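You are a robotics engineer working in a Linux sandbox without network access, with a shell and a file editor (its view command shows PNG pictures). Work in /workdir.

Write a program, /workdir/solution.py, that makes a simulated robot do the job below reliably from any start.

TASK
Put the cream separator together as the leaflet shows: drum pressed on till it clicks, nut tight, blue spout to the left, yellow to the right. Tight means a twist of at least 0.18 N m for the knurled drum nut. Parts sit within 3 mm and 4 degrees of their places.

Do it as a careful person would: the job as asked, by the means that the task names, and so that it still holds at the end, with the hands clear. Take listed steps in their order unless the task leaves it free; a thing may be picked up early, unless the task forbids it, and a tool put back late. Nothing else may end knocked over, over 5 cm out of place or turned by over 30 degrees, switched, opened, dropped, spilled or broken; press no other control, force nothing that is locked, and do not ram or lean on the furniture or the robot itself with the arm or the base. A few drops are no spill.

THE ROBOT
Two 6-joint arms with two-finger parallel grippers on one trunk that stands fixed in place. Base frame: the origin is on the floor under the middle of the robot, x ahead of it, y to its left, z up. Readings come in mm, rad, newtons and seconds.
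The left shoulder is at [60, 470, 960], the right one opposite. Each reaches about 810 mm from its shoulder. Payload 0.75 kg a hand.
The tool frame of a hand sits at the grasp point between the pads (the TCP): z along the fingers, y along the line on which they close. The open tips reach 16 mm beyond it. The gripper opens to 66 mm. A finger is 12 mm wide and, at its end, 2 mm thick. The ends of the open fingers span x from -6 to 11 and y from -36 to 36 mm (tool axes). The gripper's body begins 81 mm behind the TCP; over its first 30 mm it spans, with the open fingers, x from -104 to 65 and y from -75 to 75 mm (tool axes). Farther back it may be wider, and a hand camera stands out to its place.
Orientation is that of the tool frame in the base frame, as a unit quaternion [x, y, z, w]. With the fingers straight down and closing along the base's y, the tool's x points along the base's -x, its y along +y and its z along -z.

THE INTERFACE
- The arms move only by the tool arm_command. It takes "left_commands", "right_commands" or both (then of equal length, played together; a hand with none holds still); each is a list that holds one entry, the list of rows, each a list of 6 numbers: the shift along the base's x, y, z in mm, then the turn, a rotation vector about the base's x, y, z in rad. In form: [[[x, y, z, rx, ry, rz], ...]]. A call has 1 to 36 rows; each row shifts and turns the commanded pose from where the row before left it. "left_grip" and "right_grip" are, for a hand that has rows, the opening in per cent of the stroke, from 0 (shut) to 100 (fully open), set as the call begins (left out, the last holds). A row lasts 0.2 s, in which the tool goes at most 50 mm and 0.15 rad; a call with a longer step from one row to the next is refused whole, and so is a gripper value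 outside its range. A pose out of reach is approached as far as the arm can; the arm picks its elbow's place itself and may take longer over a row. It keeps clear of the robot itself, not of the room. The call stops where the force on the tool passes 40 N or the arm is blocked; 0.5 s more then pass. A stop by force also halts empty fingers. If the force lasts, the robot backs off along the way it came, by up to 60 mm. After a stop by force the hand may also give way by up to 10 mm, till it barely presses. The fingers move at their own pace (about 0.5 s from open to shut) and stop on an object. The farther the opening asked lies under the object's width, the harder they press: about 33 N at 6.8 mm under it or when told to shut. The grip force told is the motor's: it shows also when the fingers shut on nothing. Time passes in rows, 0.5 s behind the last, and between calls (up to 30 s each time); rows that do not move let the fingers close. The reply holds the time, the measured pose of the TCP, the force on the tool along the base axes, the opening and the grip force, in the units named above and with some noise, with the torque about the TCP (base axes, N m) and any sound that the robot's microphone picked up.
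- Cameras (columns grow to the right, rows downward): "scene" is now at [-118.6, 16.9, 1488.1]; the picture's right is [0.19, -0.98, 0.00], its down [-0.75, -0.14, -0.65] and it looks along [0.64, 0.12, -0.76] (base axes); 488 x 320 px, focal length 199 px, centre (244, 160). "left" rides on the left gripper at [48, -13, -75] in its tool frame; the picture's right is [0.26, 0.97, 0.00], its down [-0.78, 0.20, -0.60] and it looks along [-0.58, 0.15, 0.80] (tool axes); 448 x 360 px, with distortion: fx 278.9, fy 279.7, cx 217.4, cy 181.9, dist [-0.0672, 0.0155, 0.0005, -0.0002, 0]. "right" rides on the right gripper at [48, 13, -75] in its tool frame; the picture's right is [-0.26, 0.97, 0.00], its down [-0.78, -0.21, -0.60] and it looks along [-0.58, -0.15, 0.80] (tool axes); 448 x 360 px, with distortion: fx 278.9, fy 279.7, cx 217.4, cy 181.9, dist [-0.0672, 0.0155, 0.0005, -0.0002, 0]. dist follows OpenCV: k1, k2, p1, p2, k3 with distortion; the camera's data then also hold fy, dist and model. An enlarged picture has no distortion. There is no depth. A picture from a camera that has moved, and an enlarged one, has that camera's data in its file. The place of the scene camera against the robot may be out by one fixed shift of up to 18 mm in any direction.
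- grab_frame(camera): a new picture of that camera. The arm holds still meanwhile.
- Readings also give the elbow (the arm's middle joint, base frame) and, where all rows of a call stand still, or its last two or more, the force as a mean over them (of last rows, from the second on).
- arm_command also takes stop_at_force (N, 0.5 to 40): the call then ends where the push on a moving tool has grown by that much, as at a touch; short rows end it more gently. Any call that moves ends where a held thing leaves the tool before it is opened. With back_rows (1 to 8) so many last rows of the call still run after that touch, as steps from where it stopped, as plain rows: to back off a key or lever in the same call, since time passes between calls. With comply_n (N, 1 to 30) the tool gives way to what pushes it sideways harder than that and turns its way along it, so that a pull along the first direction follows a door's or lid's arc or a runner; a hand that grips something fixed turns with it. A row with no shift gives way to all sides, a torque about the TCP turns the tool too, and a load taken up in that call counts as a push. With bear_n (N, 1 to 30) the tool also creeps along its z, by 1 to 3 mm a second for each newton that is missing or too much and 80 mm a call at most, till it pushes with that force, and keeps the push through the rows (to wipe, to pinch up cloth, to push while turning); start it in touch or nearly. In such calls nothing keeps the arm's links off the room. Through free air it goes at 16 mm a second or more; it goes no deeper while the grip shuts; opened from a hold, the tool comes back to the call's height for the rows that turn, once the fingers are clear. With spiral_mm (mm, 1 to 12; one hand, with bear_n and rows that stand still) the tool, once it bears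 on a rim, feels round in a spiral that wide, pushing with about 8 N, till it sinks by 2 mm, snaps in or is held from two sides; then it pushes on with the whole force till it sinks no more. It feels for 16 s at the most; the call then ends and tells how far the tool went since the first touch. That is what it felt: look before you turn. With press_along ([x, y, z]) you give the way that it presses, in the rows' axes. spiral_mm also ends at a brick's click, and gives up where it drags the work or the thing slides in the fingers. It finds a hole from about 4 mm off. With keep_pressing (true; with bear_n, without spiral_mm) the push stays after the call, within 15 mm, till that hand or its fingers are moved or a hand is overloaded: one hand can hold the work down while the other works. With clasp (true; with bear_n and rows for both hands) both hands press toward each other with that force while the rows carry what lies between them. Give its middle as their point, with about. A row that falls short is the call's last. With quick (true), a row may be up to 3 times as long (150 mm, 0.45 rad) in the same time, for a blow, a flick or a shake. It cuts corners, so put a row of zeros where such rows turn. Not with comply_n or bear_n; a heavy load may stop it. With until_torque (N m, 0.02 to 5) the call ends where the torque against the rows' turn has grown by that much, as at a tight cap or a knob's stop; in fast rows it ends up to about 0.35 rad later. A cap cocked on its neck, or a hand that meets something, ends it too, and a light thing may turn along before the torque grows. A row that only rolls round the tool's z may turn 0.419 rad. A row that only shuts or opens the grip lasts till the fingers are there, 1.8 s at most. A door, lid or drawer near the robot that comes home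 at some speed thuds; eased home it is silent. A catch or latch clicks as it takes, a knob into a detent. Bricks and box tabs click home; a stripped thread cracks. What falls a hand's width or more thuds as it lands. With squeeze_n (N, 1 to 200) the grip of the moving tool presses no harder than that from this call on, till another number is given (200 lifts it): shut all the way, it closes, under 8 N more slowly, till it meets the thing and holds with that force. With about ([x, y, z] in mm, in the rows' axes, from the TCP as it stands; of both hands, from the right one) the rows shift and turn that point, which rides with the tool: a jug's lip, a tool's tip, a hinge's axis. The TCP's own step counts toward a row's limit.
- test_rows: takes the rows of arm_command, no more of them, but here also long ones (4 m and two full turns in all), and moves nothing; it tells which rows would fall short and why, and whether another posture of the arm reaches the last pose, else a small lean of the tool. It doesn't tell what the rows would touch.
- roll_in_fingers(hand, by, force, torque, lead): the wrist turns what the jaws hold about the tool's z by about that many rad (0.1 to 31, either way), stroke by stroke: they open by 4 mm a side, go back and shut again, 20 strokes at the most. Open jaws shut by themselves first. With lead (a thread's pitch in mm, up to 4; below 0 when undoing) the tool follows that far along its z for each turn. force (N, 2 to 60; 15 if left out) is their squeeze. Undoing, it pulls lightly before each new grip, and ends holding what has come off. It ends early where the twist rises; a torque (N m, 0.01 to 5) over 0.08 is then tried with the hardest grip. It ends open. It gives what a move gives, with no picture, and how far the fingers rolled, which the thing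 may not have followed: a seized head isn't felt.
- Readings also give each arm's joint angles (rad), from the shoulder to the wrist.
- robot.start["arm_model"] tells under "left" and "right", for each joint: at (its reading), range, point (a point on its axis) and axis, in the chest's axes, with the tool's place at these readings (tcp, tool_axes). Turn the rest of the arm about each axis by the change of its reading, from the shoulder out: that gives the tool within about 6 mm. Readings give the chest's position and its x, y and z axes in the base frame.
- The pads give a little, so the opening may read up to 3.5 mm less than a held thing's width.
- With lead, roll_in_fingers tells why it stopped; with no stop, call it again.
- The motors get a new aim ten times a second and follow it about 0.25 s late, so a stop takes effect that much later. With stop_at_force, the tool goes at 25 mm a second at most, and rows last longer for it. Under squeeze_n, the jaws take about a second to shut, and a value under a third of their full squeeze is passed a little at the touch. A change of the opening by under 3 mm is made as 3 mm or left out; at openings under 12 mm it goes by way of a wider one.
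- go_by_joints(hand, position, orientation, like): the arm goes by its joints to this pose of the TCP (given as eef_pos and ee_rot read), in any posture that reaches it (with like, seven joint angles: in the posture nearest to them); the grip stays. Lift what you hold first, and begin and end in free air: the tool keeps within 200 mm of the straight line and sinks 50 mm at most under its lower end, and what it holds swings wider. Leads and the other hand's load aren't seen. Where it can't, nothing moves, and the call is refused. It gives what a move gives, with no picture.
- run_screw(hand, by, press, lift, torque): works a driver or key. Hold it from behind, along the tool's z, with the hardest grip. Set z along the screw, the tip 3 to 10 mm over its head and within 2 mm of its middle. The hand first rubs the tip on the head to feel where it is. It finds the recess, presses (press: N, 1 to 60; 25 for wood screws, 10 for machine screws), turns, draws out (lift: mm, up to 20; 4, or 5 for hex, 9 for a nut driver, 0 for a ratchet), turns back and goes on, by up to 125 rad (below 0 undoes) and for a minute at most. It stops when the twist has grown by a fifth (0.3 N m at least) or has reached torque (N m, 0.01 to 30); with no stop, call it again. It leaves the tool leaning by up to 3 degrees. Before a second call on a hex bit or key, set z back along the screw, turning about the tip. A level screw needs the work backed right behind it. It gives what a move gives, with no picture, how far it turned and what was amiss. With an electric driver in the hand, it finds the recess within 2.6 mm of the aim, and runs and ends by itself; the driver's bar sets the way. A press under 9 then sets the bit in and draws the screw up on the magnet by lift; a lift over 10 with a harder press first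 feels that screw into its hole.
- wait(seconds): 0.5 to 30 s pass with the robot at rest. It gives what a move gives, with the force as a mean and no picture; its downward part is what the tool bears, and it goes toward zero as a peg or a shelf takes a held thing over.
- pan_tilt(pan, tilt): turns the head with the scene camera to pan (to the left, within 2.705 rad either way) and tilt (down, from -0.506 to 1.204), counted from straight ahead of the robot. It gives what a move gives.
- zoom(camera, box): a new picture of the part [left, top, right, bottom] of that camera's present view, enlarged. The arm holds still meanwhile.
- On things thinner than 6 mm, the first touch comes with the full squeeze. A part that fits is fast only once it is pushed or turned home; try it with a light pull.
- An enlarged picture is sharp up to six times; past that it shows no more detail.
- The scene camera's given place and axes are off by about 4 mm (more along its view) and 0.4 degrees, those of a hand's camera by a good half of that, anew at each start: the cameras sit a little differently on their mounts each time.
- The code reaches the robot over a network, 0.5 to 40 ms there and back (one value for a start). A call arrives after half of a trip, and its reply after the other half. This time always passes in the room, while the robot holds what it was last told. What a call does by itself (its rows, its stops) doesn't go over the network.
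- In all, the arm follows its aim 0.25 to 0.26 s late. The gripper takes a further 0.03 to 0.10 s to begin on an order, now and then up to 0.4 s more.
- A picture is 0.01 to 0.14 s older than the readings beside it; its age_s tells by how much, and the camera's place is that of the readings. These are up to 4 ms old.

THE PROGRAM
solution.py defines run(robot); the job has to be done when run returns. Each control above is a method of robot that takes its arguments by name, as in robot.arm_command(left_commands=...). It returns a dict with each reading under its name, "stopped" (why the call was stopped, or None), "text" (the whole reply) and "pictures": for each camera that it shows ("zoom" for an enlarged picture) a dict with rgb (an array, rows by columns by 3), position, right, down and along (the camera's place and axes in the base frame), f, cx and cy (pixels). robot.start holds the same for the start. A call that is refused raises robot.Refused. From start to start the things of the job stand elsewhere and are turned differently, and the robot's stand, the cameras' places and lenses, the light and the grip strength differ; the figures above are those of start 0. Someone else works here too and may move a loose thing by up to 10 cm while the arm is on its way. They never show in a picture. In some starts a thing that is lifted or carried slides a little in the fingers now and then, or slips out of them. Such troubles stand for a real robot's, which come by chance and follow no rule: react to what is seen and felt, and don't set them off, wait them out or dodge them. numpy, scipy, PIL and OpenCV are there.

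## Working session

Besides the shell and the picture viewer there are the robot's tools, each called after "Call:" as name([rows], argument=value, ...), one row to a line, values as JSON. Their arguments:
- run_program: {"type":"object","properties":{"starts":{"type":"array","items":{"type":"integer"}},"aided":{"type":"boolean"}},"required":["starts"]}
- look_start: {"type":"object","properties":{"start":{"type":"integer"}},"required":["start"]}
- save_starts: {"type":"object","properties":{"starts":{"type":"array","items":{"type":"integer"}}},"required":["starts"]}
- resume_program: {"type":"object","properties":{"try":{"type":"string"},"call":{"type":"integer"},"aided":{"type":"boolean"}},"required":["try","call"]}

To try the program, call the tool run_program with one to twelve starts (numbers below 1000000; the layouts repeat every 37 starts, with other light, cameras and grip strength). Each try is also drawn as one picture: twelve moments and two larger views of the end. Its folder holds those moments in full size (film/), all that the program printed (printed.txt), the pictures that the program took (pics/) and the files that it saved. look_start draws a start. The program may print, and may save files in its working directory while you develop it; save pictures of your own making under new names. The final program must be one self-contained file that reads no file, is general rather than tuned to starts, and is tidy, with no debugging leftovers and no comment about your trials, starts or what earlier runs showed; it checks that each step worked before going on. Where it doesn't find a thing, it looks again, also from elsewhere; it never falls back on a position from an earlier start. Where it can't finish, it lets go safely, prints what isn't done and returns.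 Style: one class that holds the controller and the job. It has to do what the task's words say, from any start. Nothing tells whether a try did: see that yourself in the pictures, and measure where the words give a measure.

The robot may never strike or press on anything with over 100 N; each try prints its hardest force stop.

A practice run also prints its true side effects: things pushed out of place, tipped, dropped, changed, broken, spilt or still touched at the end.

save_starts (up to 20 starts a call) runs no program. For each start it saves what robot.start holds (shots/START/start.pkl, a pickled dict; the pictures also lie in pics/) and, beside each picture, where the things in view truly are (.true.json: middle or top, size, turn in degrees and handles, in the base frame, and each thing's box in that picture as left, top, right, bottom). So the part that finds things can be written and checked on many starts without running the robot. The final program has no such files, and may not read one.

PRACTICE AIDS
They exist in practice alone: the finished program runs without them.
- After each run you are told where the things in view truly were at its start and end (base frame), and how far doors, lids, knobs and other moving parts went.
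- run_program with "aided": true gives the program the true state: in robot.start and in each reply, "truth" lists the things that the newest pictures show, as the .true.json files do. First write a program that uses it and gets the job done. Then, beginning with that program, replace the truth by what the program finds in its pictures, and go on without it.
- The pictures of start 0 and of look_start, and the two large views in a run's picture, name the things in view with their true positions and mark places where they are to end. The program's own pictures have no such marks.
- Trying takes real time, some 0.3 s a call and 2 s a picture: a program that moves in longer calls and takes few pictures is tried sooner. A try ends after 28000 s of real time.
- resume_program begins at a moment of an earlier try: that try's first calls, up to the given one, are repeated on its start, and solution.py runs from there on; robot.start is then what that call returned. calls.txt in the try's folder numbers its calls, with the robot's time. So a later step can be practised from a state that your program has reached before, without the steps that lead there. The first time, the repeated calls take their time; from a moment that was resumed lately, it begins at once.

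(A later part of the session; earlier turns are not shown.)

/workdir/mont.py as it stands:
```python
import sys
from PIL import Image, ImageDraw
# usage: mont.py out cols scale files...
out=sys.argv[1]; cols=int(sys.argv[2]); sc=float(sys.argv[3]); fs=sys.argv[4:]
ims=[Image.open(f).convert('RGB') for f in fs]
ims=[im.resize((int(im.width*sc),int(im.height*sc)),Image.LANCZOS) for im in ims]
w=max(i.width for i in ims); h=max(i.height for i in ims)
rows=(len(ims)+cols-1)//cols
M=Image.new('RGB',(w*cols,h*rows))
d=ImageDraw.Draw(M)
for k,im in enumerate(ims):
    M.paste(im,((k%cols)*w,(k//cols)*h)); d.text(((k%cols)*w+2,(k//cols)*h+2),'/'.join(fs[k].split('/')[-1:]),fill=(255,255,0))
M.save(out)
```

```bash
cd /workdir; tail -n 100 runs/046_start128/log.txt | grep -E "^(PLAN|TRANSFER|TRU|EST|INSPECT)" | cut -c1-200; echo; n=$(grep -n "PLAN stopper" runs/046_start107/log.txt | sed -n 2p | cut -d: -f1); tail -n +$n runs/046_start107/log.txt | cut -c1-190 | head -120
```

```text
TRANSFER stopper True [0.68 0.19 0.28 0.  ]
TRUE stopper [ -1.    0.  207.9] yaw -90.0 tilt 1 foot [208. 312.] motor [515.0, 76.0, 820.0] -90.0
INSPECT ['blue spout', 'yellow spout']
EST blu[-0.7 -0.2]-168.1 yel[-0.9 -0.7]5.5 cha[-1.1 -0.6] flo[-2.   0.3] bow[-1.1  0.2] sto[-0.5 -0.4]89.3
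TRU blu[-9.  0.]-168/886 yel[2. 0.]5/912 cha[-1.  0.]-106/943 flo[-2.  0.]137/949 bow[-1.  0.]-100/1000 sto[-1.  0.]-90/1018 motor [515.0, 76.0] -90.0
PLAN blue spout left w19 tilt 40->40 final True cost 1.4 0.1s
TRANSFER blue spout True [0.19 0.02 0.32 0.09]
TRUE blue spout [  0.    0.7 112. ] yaw 180.0 tilt 0 foot [112. 144.] motor [515.0, 76.0, 820.0] -90.0
INSPECT ['yellow spout']
EST blu[0.1 0.4]179.9 yel[ 0.2 -0.1]-6.6 cha[ 0.3 -0.2] flo[-0.3  1.1] bow[0.5 0.8] sto[1.3 0.3]77.2
TRU blu[0. 1.]180/886 yel[-3.  0.]-7/912 cha[1. 0.]-118/943 flo[0. 1.]125/949 bow[1. 1.]-112/1000 sto[0. 0.]-102/1018 motor [515.0, 76.0] -90.0
PLAN yellow spout right w19 tilt 40->40 final True cost 1.5 0.1s
TRANSFER yellow spout True [0.65 0.15 0.03 0.03]
TRUE yellow spout [  1.  -0. 138.] yaw 0.0 tilt 0 foot [138. 170.] motor [515.0, 76.0, 820.0] -90.0
INSPECT []
EST blu[0.  0.4]179.9 yel[ 0.7 -0. ]-0.2 cha[ 0.8 -0. ] flo[0.1 1.3] bow[1. 1.] sto[1.8 0.5]83.7
TRU blu[0. 1.]180/886 yel[1. 0.]0/912 cha[1. 1.]-112/943 flo[0. 1.]131/949 bow[1. 1.]-106/1000 sto[1. 1.]-96/1018 motor [515.0, 76.0] -90.0

PLAN stopper left w44 tilt 55->55 final False cost 16.3 2.0s
PLAN blue spout right w3 tilt 0->0 final False cost 8.9 0.8s
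CHECKPOINT blu691 call 692
  693 grip r 22 -> 22.2 f0.0
  694 drive r 3 miss [0.6 -1.2 1.0|0.4 -0.0 -0.1] F [-6 -2  1] w22.2 
 0695 match blue spout q0.86 R:blu86/171,blu76/14 (38.9 -196.8 0.1 tilt -0.2 0.2 yaw 0.1) err[-1.1  3.   0.2] tt0
  696 drive r 4 miss [1.6 0.9 1.4|0.3 -0.1 -0.0] F [0 0 2] w22.2 
 0697 match blue spout q0.84 R:blu84/127,blu85/10 (38.8 -196.9 0.1 tilt -0.2 0.2 yaw 0.1) err[-1.2  2.9  0.3] tt0
  698 drive r 3 miss [1.6 0.8 0.4|0.2 0.1 0.1] F [1 0 2] w22.2 
 0699 match blue spout q0.81 R:blu81/93,blu78/8 (38.8 -196.8 0.1 tilt -0.2 0.3 yaw 0.1) err[-1.2  3.   0.4] tt0
  700 drive r 1 miss [-0.3 -0.7 -2.3|0.1 0.3 0.1] F [ 9  3 -2] w22.2 
  701 drive r 1 miss [-0.5 -1.3 -1.9|-0.1 0.1 -0.1] F [ 9  2 -2] w22.2 
  702 drive r 1 miss [0.5 -0.7 0.1|0.0 -0.1 -0.0] F [ 2  1 -3] w22.2 
  704 grip r 0 -> 1.5 f27.0
  705 drive r 2 miss [-2.2 0.3 -3.4|0.1 0.6 0.0] F [ 1  1 -4] w1.5 
 0706 match blue spout q0.85 R:blu85/101 (36.7 -199.4 10.7 tilt 0.6 0.4 yaw -0.7) err[0.4 3.4 1.1] tt1
  707 drive r 6 miss [-0.1 -0.8 1.4|-0.3 -0.5 -0.5] F [-6 -2  1] w1.5 
 0709 match blue spout q0.87/0.09 S:boa19,yel36,yel32,cov46,blu89/321,blu9/20 R:blu79/105 (-16.1 -208.0 14.9 tilt -0.5 0.6 yaw 89.3) err[-1.   1.7  1.3] tt1
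 0709b match blue spout q0.87/0.97 S:boa20,yel36,yel32,cov46,blu89/321,blu97/17 R:blu81/105 (-16.2 -208.0 15.0 tilt -0.4 0.6 yaw 87.4) err[-1.1  0.4  1.3] tt1
  710 drive r 1 miss [-1.2 -1.2 1.0|-0.2 -0.2 -0.4] F [-8 -2  1] w1.5 
 0712 match blue spout q0.88/0.82 S:boa20,yel35,yel32,cov49,blu88/322,blu82/20 R:blu85/103 (-17.8 -207.0 14.8 tilt -0.3 0.1 yaw 89.6) err[-1.6  0.7  1. ] tt0
  713 drive r 2 miss [-1.7 -1.6 0.7|-0.3 0.2 0.1] F [-7 -2  6] w1.5 {'push': 2, 'learn': False}
 0715 match blue spout q0.86/0.78 S:boa21,yel34,yel38,cov50,blu88/330,blu78/19 R:blu76/105 (-19.0 -208.0 1.4 tilt 0.7 0.1 yaw 90.4) err[-1.5  0.2  0.9] tt1
  717 grip r 22 -> 22.2 f0.0
  718 drive r 6 miss [-0.2 -0.2 -2.5|-0.1 0.1 -0.0] F [ 1  0 -3] w22.2 
 0720 match blue spout q0.87/0.73 S:boa28,yel35,yel39,blu88/349,blu72/34 R:blu86/171,blu74/13 (-18.5 -207.7 1.0 tilt -0.2 -0.1 yaw 90.0) err[-1.3  0.3  1.2] tt0
TRANSFER blue spout True 
TRUE blue spout [ -17.3 -208.    -0. ] yaw 90.0 tilt 0 foot [ 0. 32.] motor [566.0, -78.0, 820.0] -90.0
PLAN blue spout right w3 tilt 23->23 final True cost 0.7 0.0s
CHECKPOINT blu726 call 727
  728 drive r 3 miss [1.0 -0.3 -0.1|0.0 0.1 -0.4] F [ 6  4 -2] w22.2 
 0729 match blue spout q0.78/0.73 R:blu78/329,blu73/26 (-18.4 -207.7 0.9 tilt -0.1 -0.0 yaw 90.2) err[-1.1  0.4  1. ] tt0
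  730 drive r 4 miss [1.1 1.7 1.3|0.0 0.1 -0.1] F [-4 -2  1] w22.2 
 0731 match blue spout q0.80/0.73 R:blu80/231,blu73/17 (-18.5 -207.8 0.9 tilt -0.1 0.1 yaw 90.2) err[-1.2  0.4  1. ] tt0
  732 drive r 3 miss [1.5 1.0 0.7|0.0 -0.1 -0.1] F [-4 -3  1] w22.2 
 0733 match blue spout q0.81 R:blu81/152,blu61/13 (-18.0 -208.2 0.9 tilt -0.1 0.0 yaw 90.0) err[-0.8 -0.2  1. ] tt0
  734 drive r 1 miss [0.8 0.0 -0.9|-0.1 -0.1 0.2] F [ 5  3 -2] w22.2 
  735 drive r 1 miss [-0.1 -0.7 -1.1|-0.2 -0.0 0.1] F [ 6  4 -3] w22.2 
  736 drive r 1 miss [0.1 0.2 0.0|0.2 -0.0 0.0] F [ 2  2 -3] w22.2 
  738 grip r 0 -> 1.5 f26.8
  739 drive r 2 miss [-1.6 -0.7 -2.0|-0.1 0.3 -0.3] F [ 0  1 -3] w1.5 
 0740 match blue spout q0.90 R:mot49,blu90/117 (-20.6 -208.9 12.7 tilt -0.1 0.2 yaw 89.2) err[-0.4  0.6  1.8] tt0
  741 drive r 18 miss [-4.8 -2.2 1.8|0.1 -0.3 0.2] F [-7 -5 -3] w1.5 
  742 drive l 3 miss [-1.0 -2.6 0.5|-0.3 0.1 -0.2] F [-7  5 -3] w65.9 
  743 drive r 1 miss [-3.0 -1.4 -0.3|0.0 -0.2 0.2] F [-8 -6 -3] w1.5 
  744 drive r 1 miss [-2.6 -1.7 -1.2|-0.2 0.1 0.3] F [-8 -6 -4] w1.5 
  745 drive r 1 miss [-2.1 -1.2 -0.9|-0.4 0.4 0.4] F [-8 -6 -2] w1.5 
  746 drive r 1 miss [-0.2 -0.0 -0.0|-0.1 -0.0 -0.0] F [-2 -3 -2] w1.5 
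 0751 match blue spout q0.76/0.79 S:boa48,hol21,bow22,blu80/158,blu83/46 L:sto0,sto7,blu70/342,blu74/68 R:mot25,sto0,dru22,cov37,blu71/116 S:hol23,bow20,yel11,cha29,blu88/122,blu86/46 L:blu8
  752 drive r 7 miss [-1.1 -0.3 -0.6|0.1 0.2 -0.3] F [0 0 2] w1.5 
  753 drive r 1 miss [-0.5 0.3 -1.4|-0.1 0.4 -0.1] F [-8 -6 -2] w1.5 
 0758 match blue spout q0.76/0.83 S:boa28,hol21,bow19,blu81/157,blu76/52 L:dru19,blu74/331,blu88/75 R:mot31,blu72/94 S:hol23,bow20,yel6,cha28,blu87/137,blu79/44 L:dru15,blu74/336,blu86/76 (-
  759 drive r 3 miss [0.9 0.7 -0.1|-0.2 0.2 0.1] F [0 0 4] w1.5 {'push': 2, 'learn': False}
 0764 match blue spout q0.78/0.86 S:boa38,hol19,bow18,blu79/133,blu82/50 L:dru15,blu79/285,blu87/75 R:mot31,blu69/70 S:hol22,bow23,yel8,cha32,blu83/112,blu82/44 L:dru19,blu78/282,blu88/75 (0
  765 drive r 1 miss [0.9 0.9 -0.1|-0.1 -0.0 0.1] F [ 3  2 -2] w1.5 {'learn': False}
  766 drive r 1 miss [0.6 0.9 -0.0|0.1 -0.1 0.1] F [8 6 0] w1.5 
  767 drive r 1 miss [-0.1 0.5 -0.0|0.1 -0.0 -0.1] F [7 6 0] w1.5 
  769 grip r 22 -> 22.2 f0.1
  770 drive r 6 miss [-0.9 -1.6 -5.6|-0.6 0.7 0.1] F [ 1  1 -3] w22.2 
 0775 match blue spout q0.78/0.86 S:boa44,hol19,bow17,blu81/225,blu85/50 L:dru9,blu77/355,blu86/76 R:mot33,blu74/244,blu93/21 S:hol22,bow21,yel7,cha26,blu82/192,blu82/44 L:dru19,blu77/348,bl
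TRANSFER blue spout True [0.3  0.18 0.24 0.07]
TRUE blue spout [  0.   -0.3 112. ] yaw -180.0 tilt 0 foot [112. 144.] motor [566.0, -78.0, 820.0] -90.0
PLAN yellow spout right w50 tilt 30->30 final True cost 1.6 0.1s
CHECKPOINT yel781 call 782
  783 drive l 3 miss [-3.1 -3.5 -1.9|-0.3 0.2 -0.4] F [3 0 2] w65.9 
  784 grip r 65 -> 65.1 f0.1
  786 drive r 9 miss [3.3 0.4 0.2|0.2 -0.4 -0.3] F [0 0 2] w65.1 
 0787 match yellow spout q0.76 R:yel76/311,yel99/10 (-126.9 -317.3 0.2 tilt 0.0 0.0 yaw 180.0) err[-1.8  1.7  0.2] tt0
  788 drive r 5 miss [1.9 1.2 0.2|0.3 -0.5 -0.5] F [0 0 1] w65.1 
 0789 match yellow spout q0.68 R:yel68/324 (-126.6 -317.4 0.2 tilt 0.2 0.1 yaw 180.0) err[-1.6  1.6  0.2] tt0
  790 drive r 3 miss [2.5 0.3 -0.2|-0.2 -0.1 -0.1] F [1 0 2] w65.1 
 0791 match yellow spout q0.72 R:yel72/340 (-126.6 -317.4 0.2 tilt 0.2 0.0 yaw 180.0) err[-1.5  1.6  0.2] tt0
  792 drive r 1 miss [2.4 0.2 -0.1|-0.2 -0.1 -0.1] F [ 4  0 -3] w65.1 
  793 drive r 1 miss [0.9 1.1 -1.1|0.1 -0.0 -0.3] F [ 5  1 -3] w65.1 
  794 drive r 1 miss [0.9 0.7 -0.6|0.2 -0.0 0.0] F [ 4  3 -3] w65.1 
  795 drive r 1 miss [-0.4 -0.6 -0.1|-0.2 0.2 0.2] F [ 4  1 -2] w65.1 
  797 grip r 0 -> 48.8 f27.3
  798 drive r 2 miss [0.3 0.7 0.1|0.3 -0.1 0.1] F [ 2  2 -3] w48.8 
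 0799 match yellow spout q0.74 R:yel74/296 (-126.0 -316.3 14.4 tilt 0.5 -0.3 yaw -179.7) err[-2.   2.6  0.6] tt0
  800 drive r 16 miss [-1.7 -3.7 -0.5|-0.5 0.0 0.3] F [-8 -6 -3] w48.8 
  801 drive l 3 miss [0.9 2.3 0.9|0.2 0.1 -0.0] F [-7  5  0] w65.9 
  802 drive r 1 miss [-1.7 -1.7 -2.2|-0.4 0.2 0.2] F [-7 -6 -3] w48.8 
  803 drive r 1 miss [-0.7 -1.0 -1.8|-0.0 0.1 -0.1] F [-1 -1  0] w48.8 
 0808 match yellow spout q0.64/0.87 S:boa38,hol24,yel76/202,yel87/27 L:yel59/237 R:sto0,blu36,yel48/291 S:hol25,bow32,cha37,yel82/160,yel86/24 L:yel66/206 (0.2 -1.8 184.0 tilt -0.2 0.5 yaw -
  809 drive r 5 miss [0.1 -0.4 -0.7|-0.5 0.1 -0.4] F [1 1 1] w48.8 
 0814 match yellow spout q0.71/0.87 S:boa47,hol18,yel80/203,yel83/28 L:dru13,yel67/263 R:cov32,yel61/267 S:hol25,bow32,cha35,yel85/164,yel94/20 L:dru39,yel71/207 (0.4 -0.8 149.1 tilt -0.0 0.
  815 drive r 2 miss [-1.4 -0.8 -0.1|-0.2 0.1 0.3] F [1 2 4] w48.8 {'push': 2, 'learn': False}
 0820 match yellow spout q0.70/0.88 S:boa47,hol25,yel80/196,yel88/24 L:dru19,yel63/231 R:dru28,yel61/226 S:hol25,bow32,cha39,yel82/157,yel88/19 L:dru27,yel71/183 (-1.2 -0.8 138.0 tilt 0.1 0.
  821 drive r 1 miss [1.0 0.9 0.9|0.1 -0.5 0.1] F [2 2 1] w48.8 {'learn': False}
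  822 drive r 1 miss [-1.4 -0.0 -0.2|0.1 -0.1 0.2] F [8 5 0] w48.8 
  823 drive r 1 miss [-0.2 0.3 0.6|0.0 0.2 -0.0] F [-7 -5 -2] w48.8 
  825 grip r 65 -> 64.8 f0.0
  826 drive r 6 miss [-1.4 1.3 -2.4|0.1 0.3 0.3] F [8 6 0] w64.8 
 0831 match yellow spout q0.78/0.90 S:boa48,hol23,cov45,yel87/268,yel85/42 L:dru9,yel72/378,yel98/19 R:bow44,cha16,yel72/254,yel98/9 S:hol24,bow32,cha39,cov45,yel90/216,yel90/34 L:dru18,yel7
TRANSFER yellow spout True [1.07 0.27 0.02 0.37]
TRUE yellow spout [ -1.  -0. 138.] yaw 0.0 tilt 0 foot [138. 170.] motor [566.0, -78.0, 820.0] -90.0
PLAN chamber right w3 tilt 37->38 final True cost 0.7 0.1s
CHECKPOINT cha837 call 838
  839 drive l 3 miss [0.9 -2.8 -3.0|-0.1 0.2 -0.6] F [3 0 2] w65.9 
  840 grip r 26 -> 25.5 f0.0
  841 drive r 9 miss [0.2 1.7 2.8|0.1 -0.2 -0.6] F [0 1 2] w25.5 
 0842 match chamber q0.54 R:cha54/290,flo12 (-193.0 231.4 0.1 tilt 0.0 0.0) err[-2.   2.4  0.2] tt0
 0842b match chamber q0.59 R:boa43,cha59/288 (-191.5 230.2 0.0 tilt 0.0 -0.7) err[-0.5  1.   0.1] tt0
  843 drive r 4 miss [-0.4 0.9 0.4|-0.0 0.1 -0.2] F [-3 -7  1] w25.5 
 0844 match chamber q0.59 R:cha59/203 (-191.9 230.2 0.0 tilt -0.0 -0.6) err[-0.9  0.9  0.1] tt0
  845 drive r 2 miss [0.5 0.7 -0.7|-0.0 -0.0 0.0] F [-4 -9  2] w25.5 
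 0846 match chamber q0.59 R:cha59/132 (-192.8 229.7 -0.0 tilt -0.0 -0.7) err[-1.8  0.5  0. ] tt0
  847 drive r 1 miss [0.5 0.5 -0.4|-0.2 0.4 -0.2] F [ 0  0 -2] w25.5 
  848 drive r 1 miss [1.2 0.0 0.0|-0.4 0.1 -0.0] F [ 2  6 -2] w25.5 
  849 drive r 1 miss [0.6 -0.4 -1.9|-0.2 -0.1 -0.3] F [ 5 11 -3] w25.5 
  850 drive r 1 miss [-0.1 -0.2 -1.8|-0.2 0.2 -0.1] F [ 3  8 -3] w25.5 
  852 grip r 0 -> 3.0 f27.2
  853 drive r 2 miss [-0.8 -0.1 -2.6|-0.0 0.1 -0.0] F [ 2  7 -3] w3.0 
 0854 match chamber q0.70 R:cha70/82 (-194.2 230.0 11.5 tilt -0.3 -0.2) err[-2.3  1.  -0.5] tt1
  855 drive r 20 miss [-1.9 -2.5 2.0|0.2 0.1 -0.1] F [1 0 1] w3.0 
  856 drive l 3 miss [0.9 3.5 3.7|-0.1 -0.1 0.4] F [-5  5 -1] w65.9 
  857 drive r 1 miss [-1.8 -3.4 0.7|0.0 0.1 -0.1] F [-7 -6 -2] w3.0 
  858 drive r 1 miss [-0.6 -2.3 -0.4|0.0 0.1 -0.1] F [-5 -6 -2] w3.0 
  859 drive r 1 miss [-0.6 -1.5 -1.8|-0.2 0.2 0.0] F [-6 -5 -2] w3.0 
 0864 match chamber q0.75 S:boa46,hol16,cha75/47 L:cha75/217 R:hol40,yel28,cha72/81 S:hol27,bow30,cha83/36 L:cha73/187 (-0.8 -3.1 185.0 tilt 0.2 0.5) err[ 0.3  0.  -0.9] tt1
```

```bash
cd /workdir; n=$(grep -n "PLAN stopper" runs/046_start107/log.txt | sed -n 3p | cut -d: -f1); tail -n +$n runs/046_start107/log.txt | sed -E 's/(boa|hol|cov|dru|bow|cha|yel|blu|flo|mot|nut)[0-9]+,?//g' | cut -c1-170 | head -150
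```

```text
PLAN stopper left w44 tilt 50->50 final False cost 14.3 1.9s
CHECKPOINT sto1103 call 1104
  1105 drive r 6 miss [-0.4 0.0 1.5|-0.2 -0.4 0.0] F [3 0 2] w30.0 
  1106 drive l 6 miss [-0.5 2.2 1.1|0.1 0.0 0.1] F [-1  2  2] w65.9 
 1107 match stopper q0.63/0.02 L:sto63/29,sto2/82 (114.4 131.4 -0.9 tilt -0.1 0.0 yaw 53.7) err[-8.8  0.5  7.2] tt0
 1107b match stopper q1.00/0.86 L:sto100/27,sto86/78 (121.4 132.4 -7.0 tilt 0.6 -0.4 yaw 55.9) err[-1.   1.   1.1] tt0
  1108 drive l 6 miss [1.1 0.8 3.0|-0.2 0.0 -0.1] F [-9  7  1] w65.9 
 1109 match stopper q1.00/0.80 L:sto100/29,sto80/86 (121.3 132.7 -7.1 tilt 0.7 -0.4 yaw 55.9) err[-1.1  1.3  1. ] tt0
  1110 drive l 3 miss [1.7 0.6 2.2|-0.1 -0.1 0.1] F [-9  7  1] w65.9 
 1111 match stopper q1.00/0.70 L:sto100/29,sto70/78 (121.8 132.4 -7.2 tilt 0.3 -0.2 yaw 55.9) err[-1.   1.2  0.9] tt0
  1112 drive l 1 miss [1.7 -0.5 -0.3|-0.1 0.0 -0.0] F [12 -8 -2] w65.9 
  1113 drive l 1 miss [1.6 -0.1 2.6|-0.2 -0.3 -0.0] F [12 -8 -3] w65.9 
  1114 drive l 1 miss [0.8 -1.2 3.5|-0.1 -0.2 -0.0] F [ 1  0 -2] w65.9 
  1115 drive l 1 miss [-0.4 -2.0 0.9|-0.4 -0.0 -0.3] F [11 -8 -3] w65.9 
  1116 drive l 1 miss [0.1 -1.3 1.2|-0.0 -0.1 -0.2] F [12 -7 -2] w65.9 
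  1117 drive l 1 miss [-0.4 -0.6 0.7|-0.0 0.0 -0.1] F [ 7 -4 -2] w65.9 
  1119 grip l 0 -> 42.9 f26.4
  1120 drive l 2 miss [-0.5 0.1 -1.7|0.1 0.2 -0.1] F [ 0  0 -3] w42.9 
 1121 match stopper q1.00/0.81 L:sto100/31,sto81/50 (122.7 132.2 7.9 tilt -0.8 -0.4 yaw 55.9) err[-0.9  0.8  2. ] tt1
  1122 drive l 23 miss [-0.1 0.9 2.5|-0.5 -0.5 -0.6] F [ 0 -1  2] w42.9 
  1123 grip r 66 -> 65.9 f0.1
  1124 drive r 3 miss [4.0 2.4 7.7|1.0 -0.6 -0.2] F [0 1 2] w65.9 
 1127 match stopper q0.76/0.72 S:sto74/21 L:sto99/31,sto72/49 R:sto67/86,sto73/10 (-168.3 244.7 14.4 tilt 0.2 0.3 yaw 159.8) err[-1.2 -0.   1.5] tt1
  1128 drive l 2 miss [-2.3 2.6 2.3|-0.5 0.3 -0.6] F [-6  4  9] w42.9 {'push': 4, 'learn': False}
 1131 match stopper q0.73/0.70 S:sto76/19 L:sto98/31,sto71/50 R:sto64/85,sto66/9 (-170.2 244.7 2.0 tilt 0.5 0.8 yaw 159.5) err[-0.8  0.5  2.1] tt2
  1133 grip l 64 -> 64.0 f0.0
  1134 drive l 6 miss [0.7 2.4 -0.7|-0.3 -0.4 -0.4] F [-5  7  1] w64.0 
 1137 match stopper q0.15/0.02 S:sto0/30 L:sto33/27,sto2/82 R:sto14/94,sto0/27 (-170.2 244.7 2.0 tilt 0.5 0.8 yaw 159.5) err[-12.8 -56.5  45.1] tt93
 1137b match stopper q0.20/0.09 S:sto3/42 L:sto32/23,sto4/88 R:sto24/97,sto24/31 (-170.2 244.7 2.0 tilt 0.5 0.8 yaw 159.5) err[-12.8 -56.5  45.1] tt93
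TRANSFER stopper False 
TRUE stopper [-157.   302.   -43.1] yaw 164.0 tilt 93 foot [-4. 21.] motor [566.0, -78.0, 820.0] -90.0
 1143 ASTRAY ['stopper'] []
  1144 drive l 16 miss [1.2 0.8 -3.4|0.3 -0.1 -0.0] F [4 0 2] w64.0 
  1145 drive r 3 miss [-0.8 -0.6 -2.1|0.0 0.4 0.2] F [2 0 0] w65.9 
 1151 ASTRAY ['stopper'] []
 1151 find stopper 3.0 1s (-171.5 252.3 10.3 tilt 15.2 74.7 yaw 164.8) err[-0.8  0.5 -0.5] tt93
PLAN stopper left w9 tilt 16->15 final False cost 19.5 3.4s
CHECKPOINT sto1151 call 1152
  1153 grip l 26 -> 25.9 f0.1
  1154 drive l 3 miss [-1.2 -0.4 0.8|-0.2 -0.2 0.0] F [-6  3  1] w25.9 
 1155 match stopper q0.62/0.81 L:sto62/145,sto81/34 (-173.3 251.8 12.4 tilt 15.7 74.1 yaw 164.3) err[-2.2 -0.1  1.3] tt93
  1156 drive l 4 miss [0.6 1.8 -0.4|-0.3 -0.1 0.4] F [ 0 -1  1] w25.9 
 1157 match stopper q0.70/0.85 L:sto70/145,sto85/31 (-173.2 251.8 12.2 tilt 15.8 74.0 yaw 164.2) err[-2.  -0.1  1.3] tt93
  1158 drive l 3 miss [-0.3 0.1 0.8|-0.2 -0.0 -0.0] F [1 0 2] w25.9 
 1159 match stopper q0.68/0.84 L:sto68/147,sto84/27 (-173.2 251.8 12.1 tilt 15.9 74.0 yaw 164.1) err[-1.9 -0.1  1.2] tt93
  1161 grip l 0 -> 8.9 f26.9
  1162 drive l 2 miss [1.5 -0.2 1.1|-0.2 -0.6 -0.1] F [ 3 -2 -4] w8.9 
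 1163 match stopper q0.62 L:sto62/113 (-173.3 251.8 27.7 tilt 16.6 73.3 yaw 163.4) err[-1.3 -0.4  2. ] tt93
  1164 drive l 11 miss [-1.9 2.4 -0.2|0.5 -0.3 0.3] F [-6  9  1] w8.9 
  1165 drive r 3 miss [3.5 3.0 1.3|0.3 -0.4 0.1] F [-4 -2  1] w65.9 
 1168 match stopper q0.61/0.77 S:sto94/13,sto51/23 L:sto52/107 R:sto67/76,sto83/98 (-120.9 96.1 27.2 tilt -28.8 -60.7 yaw -28.9) err[-1.   0.7  1.6] tt95
  1169 drive l 1 miss [-0.2 0.2 0.2|0.0 -0.2 0.1] F [-4  4  1] w8.9 
 1172 match stopper q0.61/0.77 S:sto98/13,sto50/23 L:sto49/106 R:sto69/78,sto83/100 (-117.4 94.0 26.1 tilt -29.8 -60.0 yaw -29.8) err[-1.3  0.9  0.9] tt94
  1173 drive l 2 miss [-1.3 1.4 0.6|0.6 0.2 -0.1] F [-3  4  8] w8.9 {'push': 4, 'learn': False}
 1176 match stopper q0.63/0.53 S:sto99/13,sto55/23 L:sto57/108 R:sto66/76,sto52/94 (-118.1 94.9 12.3 tilt -30.2 -59.7 yaw -30.2) err[-1.3  0.9  0.9] tt93
 1176b match stopper q0.67/0.70 S:sto97/13,sto52/23 L:sto63/113 R:sto68/77,sto75/94 (-118.3 95.1 11.6 tilt -30.0 -59.9 yaw -30.0) err[-1.3  1.   0.7] tt93
  1178 grip l 26 -> 25.5 f0.0
  1179 drive l 6 miss [1.9 1.6 -3.1|0.3 0.2 -0.0] F [ 6 -8 -2] w25.5 
 1182 match stopper q0.66/0.74 S:sto93/23,sto62/38 L:sto62/138,sto76/31 R:sto64/118,sto78/94 (-118.2 95.3 11.8 tilt -30.2 -59.7 yaw -30.3) err[-1.4  0.3  0.7] tt93
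TRANSFER stopper True 
TRUE stopper [-143.    50.   -43.1] yaw -30.0 tilt 93 foot [-4. 21.] motor [566.0, -78.0, 820.0] -90.0
PLAN stopper left w9 tilt 16->15 final False cost 19.0 2.6s
CHECKPOINT sto1188 call 1189
  1190 drive r 9 miss [-1.0 1.0 0.1|-0.1 0.1 0.0] F [2 0 2] w65.9 
  1191 drive l 11 miss [1.5 -2.0 2.1|-0.4 -0.3 -0.0] F [-4  4  0] w25.5 
 1192 match stopper q0.66/0.70 L:sto66/130,sto70/27 (-118.2 95.2 11.8 tilt -30.2 -59.7 yaw -30.3) err[-1.4  0.3  0.7] tt93
  1193 drive l 4 miss [-0.2 -0.5 -0.4|0.1 0.0 0.1] F [-5  8  2] w25.5 
 1194 match stopper q0.69/0.72 L:sto69/140,sto72/28 (-117.9 95.3 11.7 tilt -30.3 -59.6 yaw -30.3) err[-1.2  0.3  0.6] tt93
  1195 drive l 2 miss [-1.6 -0.5 0.8|0.1 -0.0 -0.0] F [-5  7  4] w25.9 
 1196 match stopper q0.66/0.64 L:sto66/146,sto64/22 (-117.9 95.1 11.7 tilt -30.4 -59.5 yaw -30.4) err[-1.2  0.1  0.7] tt93
  1197 drive l 1 miss [-1.1 -0.4 0.7|-0.0 -0.1 0.0] F [-5  6  2] w25.5 
  1198 drive l 1 miss [-0.7 -0.7 0.7|-0.2 -0.3 0.1] F [-1  0  2] w25.5 
  1199 drive l 1 miss [-0.7 -0.7 0.6|-0.1 -0.1 -0.1] F [-4  3  4] w25.5 
  1200 drive l 1 miss [-0.7 -0.7 0.6|-0.2 -0.0 -0.1] F [-3  3  4] w25.5 
  1202 grip l 0 -> 8.9 f27.6
  1203 drive l 2 miss [-2.4 2.3 -3.9|0.5 0.5 -0.3] F [ 1  0 -2] w8.9 
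 1204 match stopper q0.64 L:sto64/115 (-120.6 97.3 21.5 tilt -30.8 -59.1 yaw -30.9) err[-1.3  0.6  1.7] tt93
  1205 drive l 11 miss [1.2 0.5 0.2|0.1 0.1 0.1] F [-5  5  1] w8.9 
  1206 drive r 3 miss [3.0 2.4 -1.3|0.3 -0.6 0.2] F [-3 -2  2] w65.9 
 1209 match stopper q0.56/0.78 S:sto89/16 L:sto59/113 R:sto52/96,sto76/94 (-90.0 124.7 27.2 tilt -59.7 -29.9 yaw -60.0) err[-1.   0.7  1.4] tt94
  1210 drive l 2 miss [-1.0 2.8 1.1|0.5 -0.1 -0.0] F [-4  4  7] w8.9 {'push': 4, 'learn': False}
 1213 match stopper q0.60/0.64 S:sto88/16 L:sto62/113 R:sto59/93,sto60/92 (-93.1 126.7 13.1 tilt -60.2 -29.6 yaw -60.3) err[-1.3  0.9  1.4] tt93
  1215 grip l 26 -> 25.5 f0.0
  1216 drive l 6 miss [0.2 0.3 -2.6|0.0 -0.1 -0.1] F [ 6 -7 -2] w25.5 
 1219 match stopper q0.62/0.77 S:sto80/38 L:sto62/135,sto74/31 R:sto62/128,sto76/92 (-93.1 126.4 12.2 tilt -60.2 -29.7 yaw -60.3) err[-1.3  0.7  1.1] tt93
TRANSFER stopper True 
TRUE stopper [-137.   100.   -43.1] yaw -60.0 tilt 93 foot [-4. 21.] motor [566.0, -78.0, 820.0] -90.0
PLAN stopper right w44 tilt 27->65 final True cost 4.2 0.4s
CHECKPOINT sto1225 call 1226
  1227 drive l 3 miss [2.2 -1.7 -1.0|-0.4 0.2 -0.3] F [3 2 2] w25.5 
  1228 drive r 11 miss [4.0 -1.8 1.6|0.2 -0.4 -0.3] F [-2 -5  2] w65.9 
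 1229 match stopper q0.03/0.00 R:sto3/33,sto0/70 (-93.1 126.4 12.2 tilt -60.2 -29.7 yaw -60.3) err[-68.3 -24.4   1.1] tt93
 1229b match stopper q0.04/0.02 R:sto4/34,sto2/70 (-93.1 126.4 12.2 tilt -60.2 -29.7 yaw -60.3) err[-68.3 -24.4   1.1] tt93
 1229bb match stopper q0.03/0.00 R:sto3/35,sto0/70 (-93.1 126.4 12.2 tilt -60.2 -29.7 yaw -60.3) err[-68.3 -24.4   1.1] tt93
 1229 APPROACH False
TRANSFER stopper False 
TRUE stopper [-70.  125.  -43.1] yaw -53.0 tilt 93 foot [-4. 21.] motor [566.0, -78.0, 820.0] -90.0
 1235 ASTRAY ['stopper'] []
  1237 drive r 11 miss [0.1 0.6 -1.3|0.0 0.4 0.3] F [ 3 -1  2] w65.9 
 1243 ASTRAY ['stopper'] []
 1243 find stopper 3.7 1s (-28.6 156.1 10.4 tilt -53.7 -36.2 yaw -53.8) err[-0.5  0.3 -0.7] tt93
PLAN stopper None
  1250 grip l 66 -> 65.9 f0.1
  1251 drive l 3 miss [-0.5 1.7 0.6|0.3 0.3 0.0] F [-4  4 -1] w65.9 
 1252 match motor q0.92 L:/69, (0.0 0.0 0.0 tilt -0.0 0.0) err[0.  0.  0.2] tt0
 1252 find stopper 5.0 1s (-28.8 156.2 10.7 tilt -53.6 -36.3 yaw -53.6) err[-0.7  0.3 -0.4] tt93
  1253 drive l 3 miss [0.3 0.6 -0.6|-0.1 -0.1 -0.1] F [ 3 -1  2] w65.9 
PLAN stopper None
END calls 1253 real 2987s sim 1395s cpu 138s {'wait': (18, 25), 'arm_command': (701, 2524), 'grab_frame': (60, 26), 'pan_tilt': (1, 1), 'zoom': (473, 176)}
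```

```bash
cd /workdir; python mont.py v/a.png 2 0.8 runs/046_start107/ov/1243_astray.jpg runs/046_start107/ov/1252_left.jpg runs/046_start107/ov/1137_*.jpg
```

```text
(no output)
```

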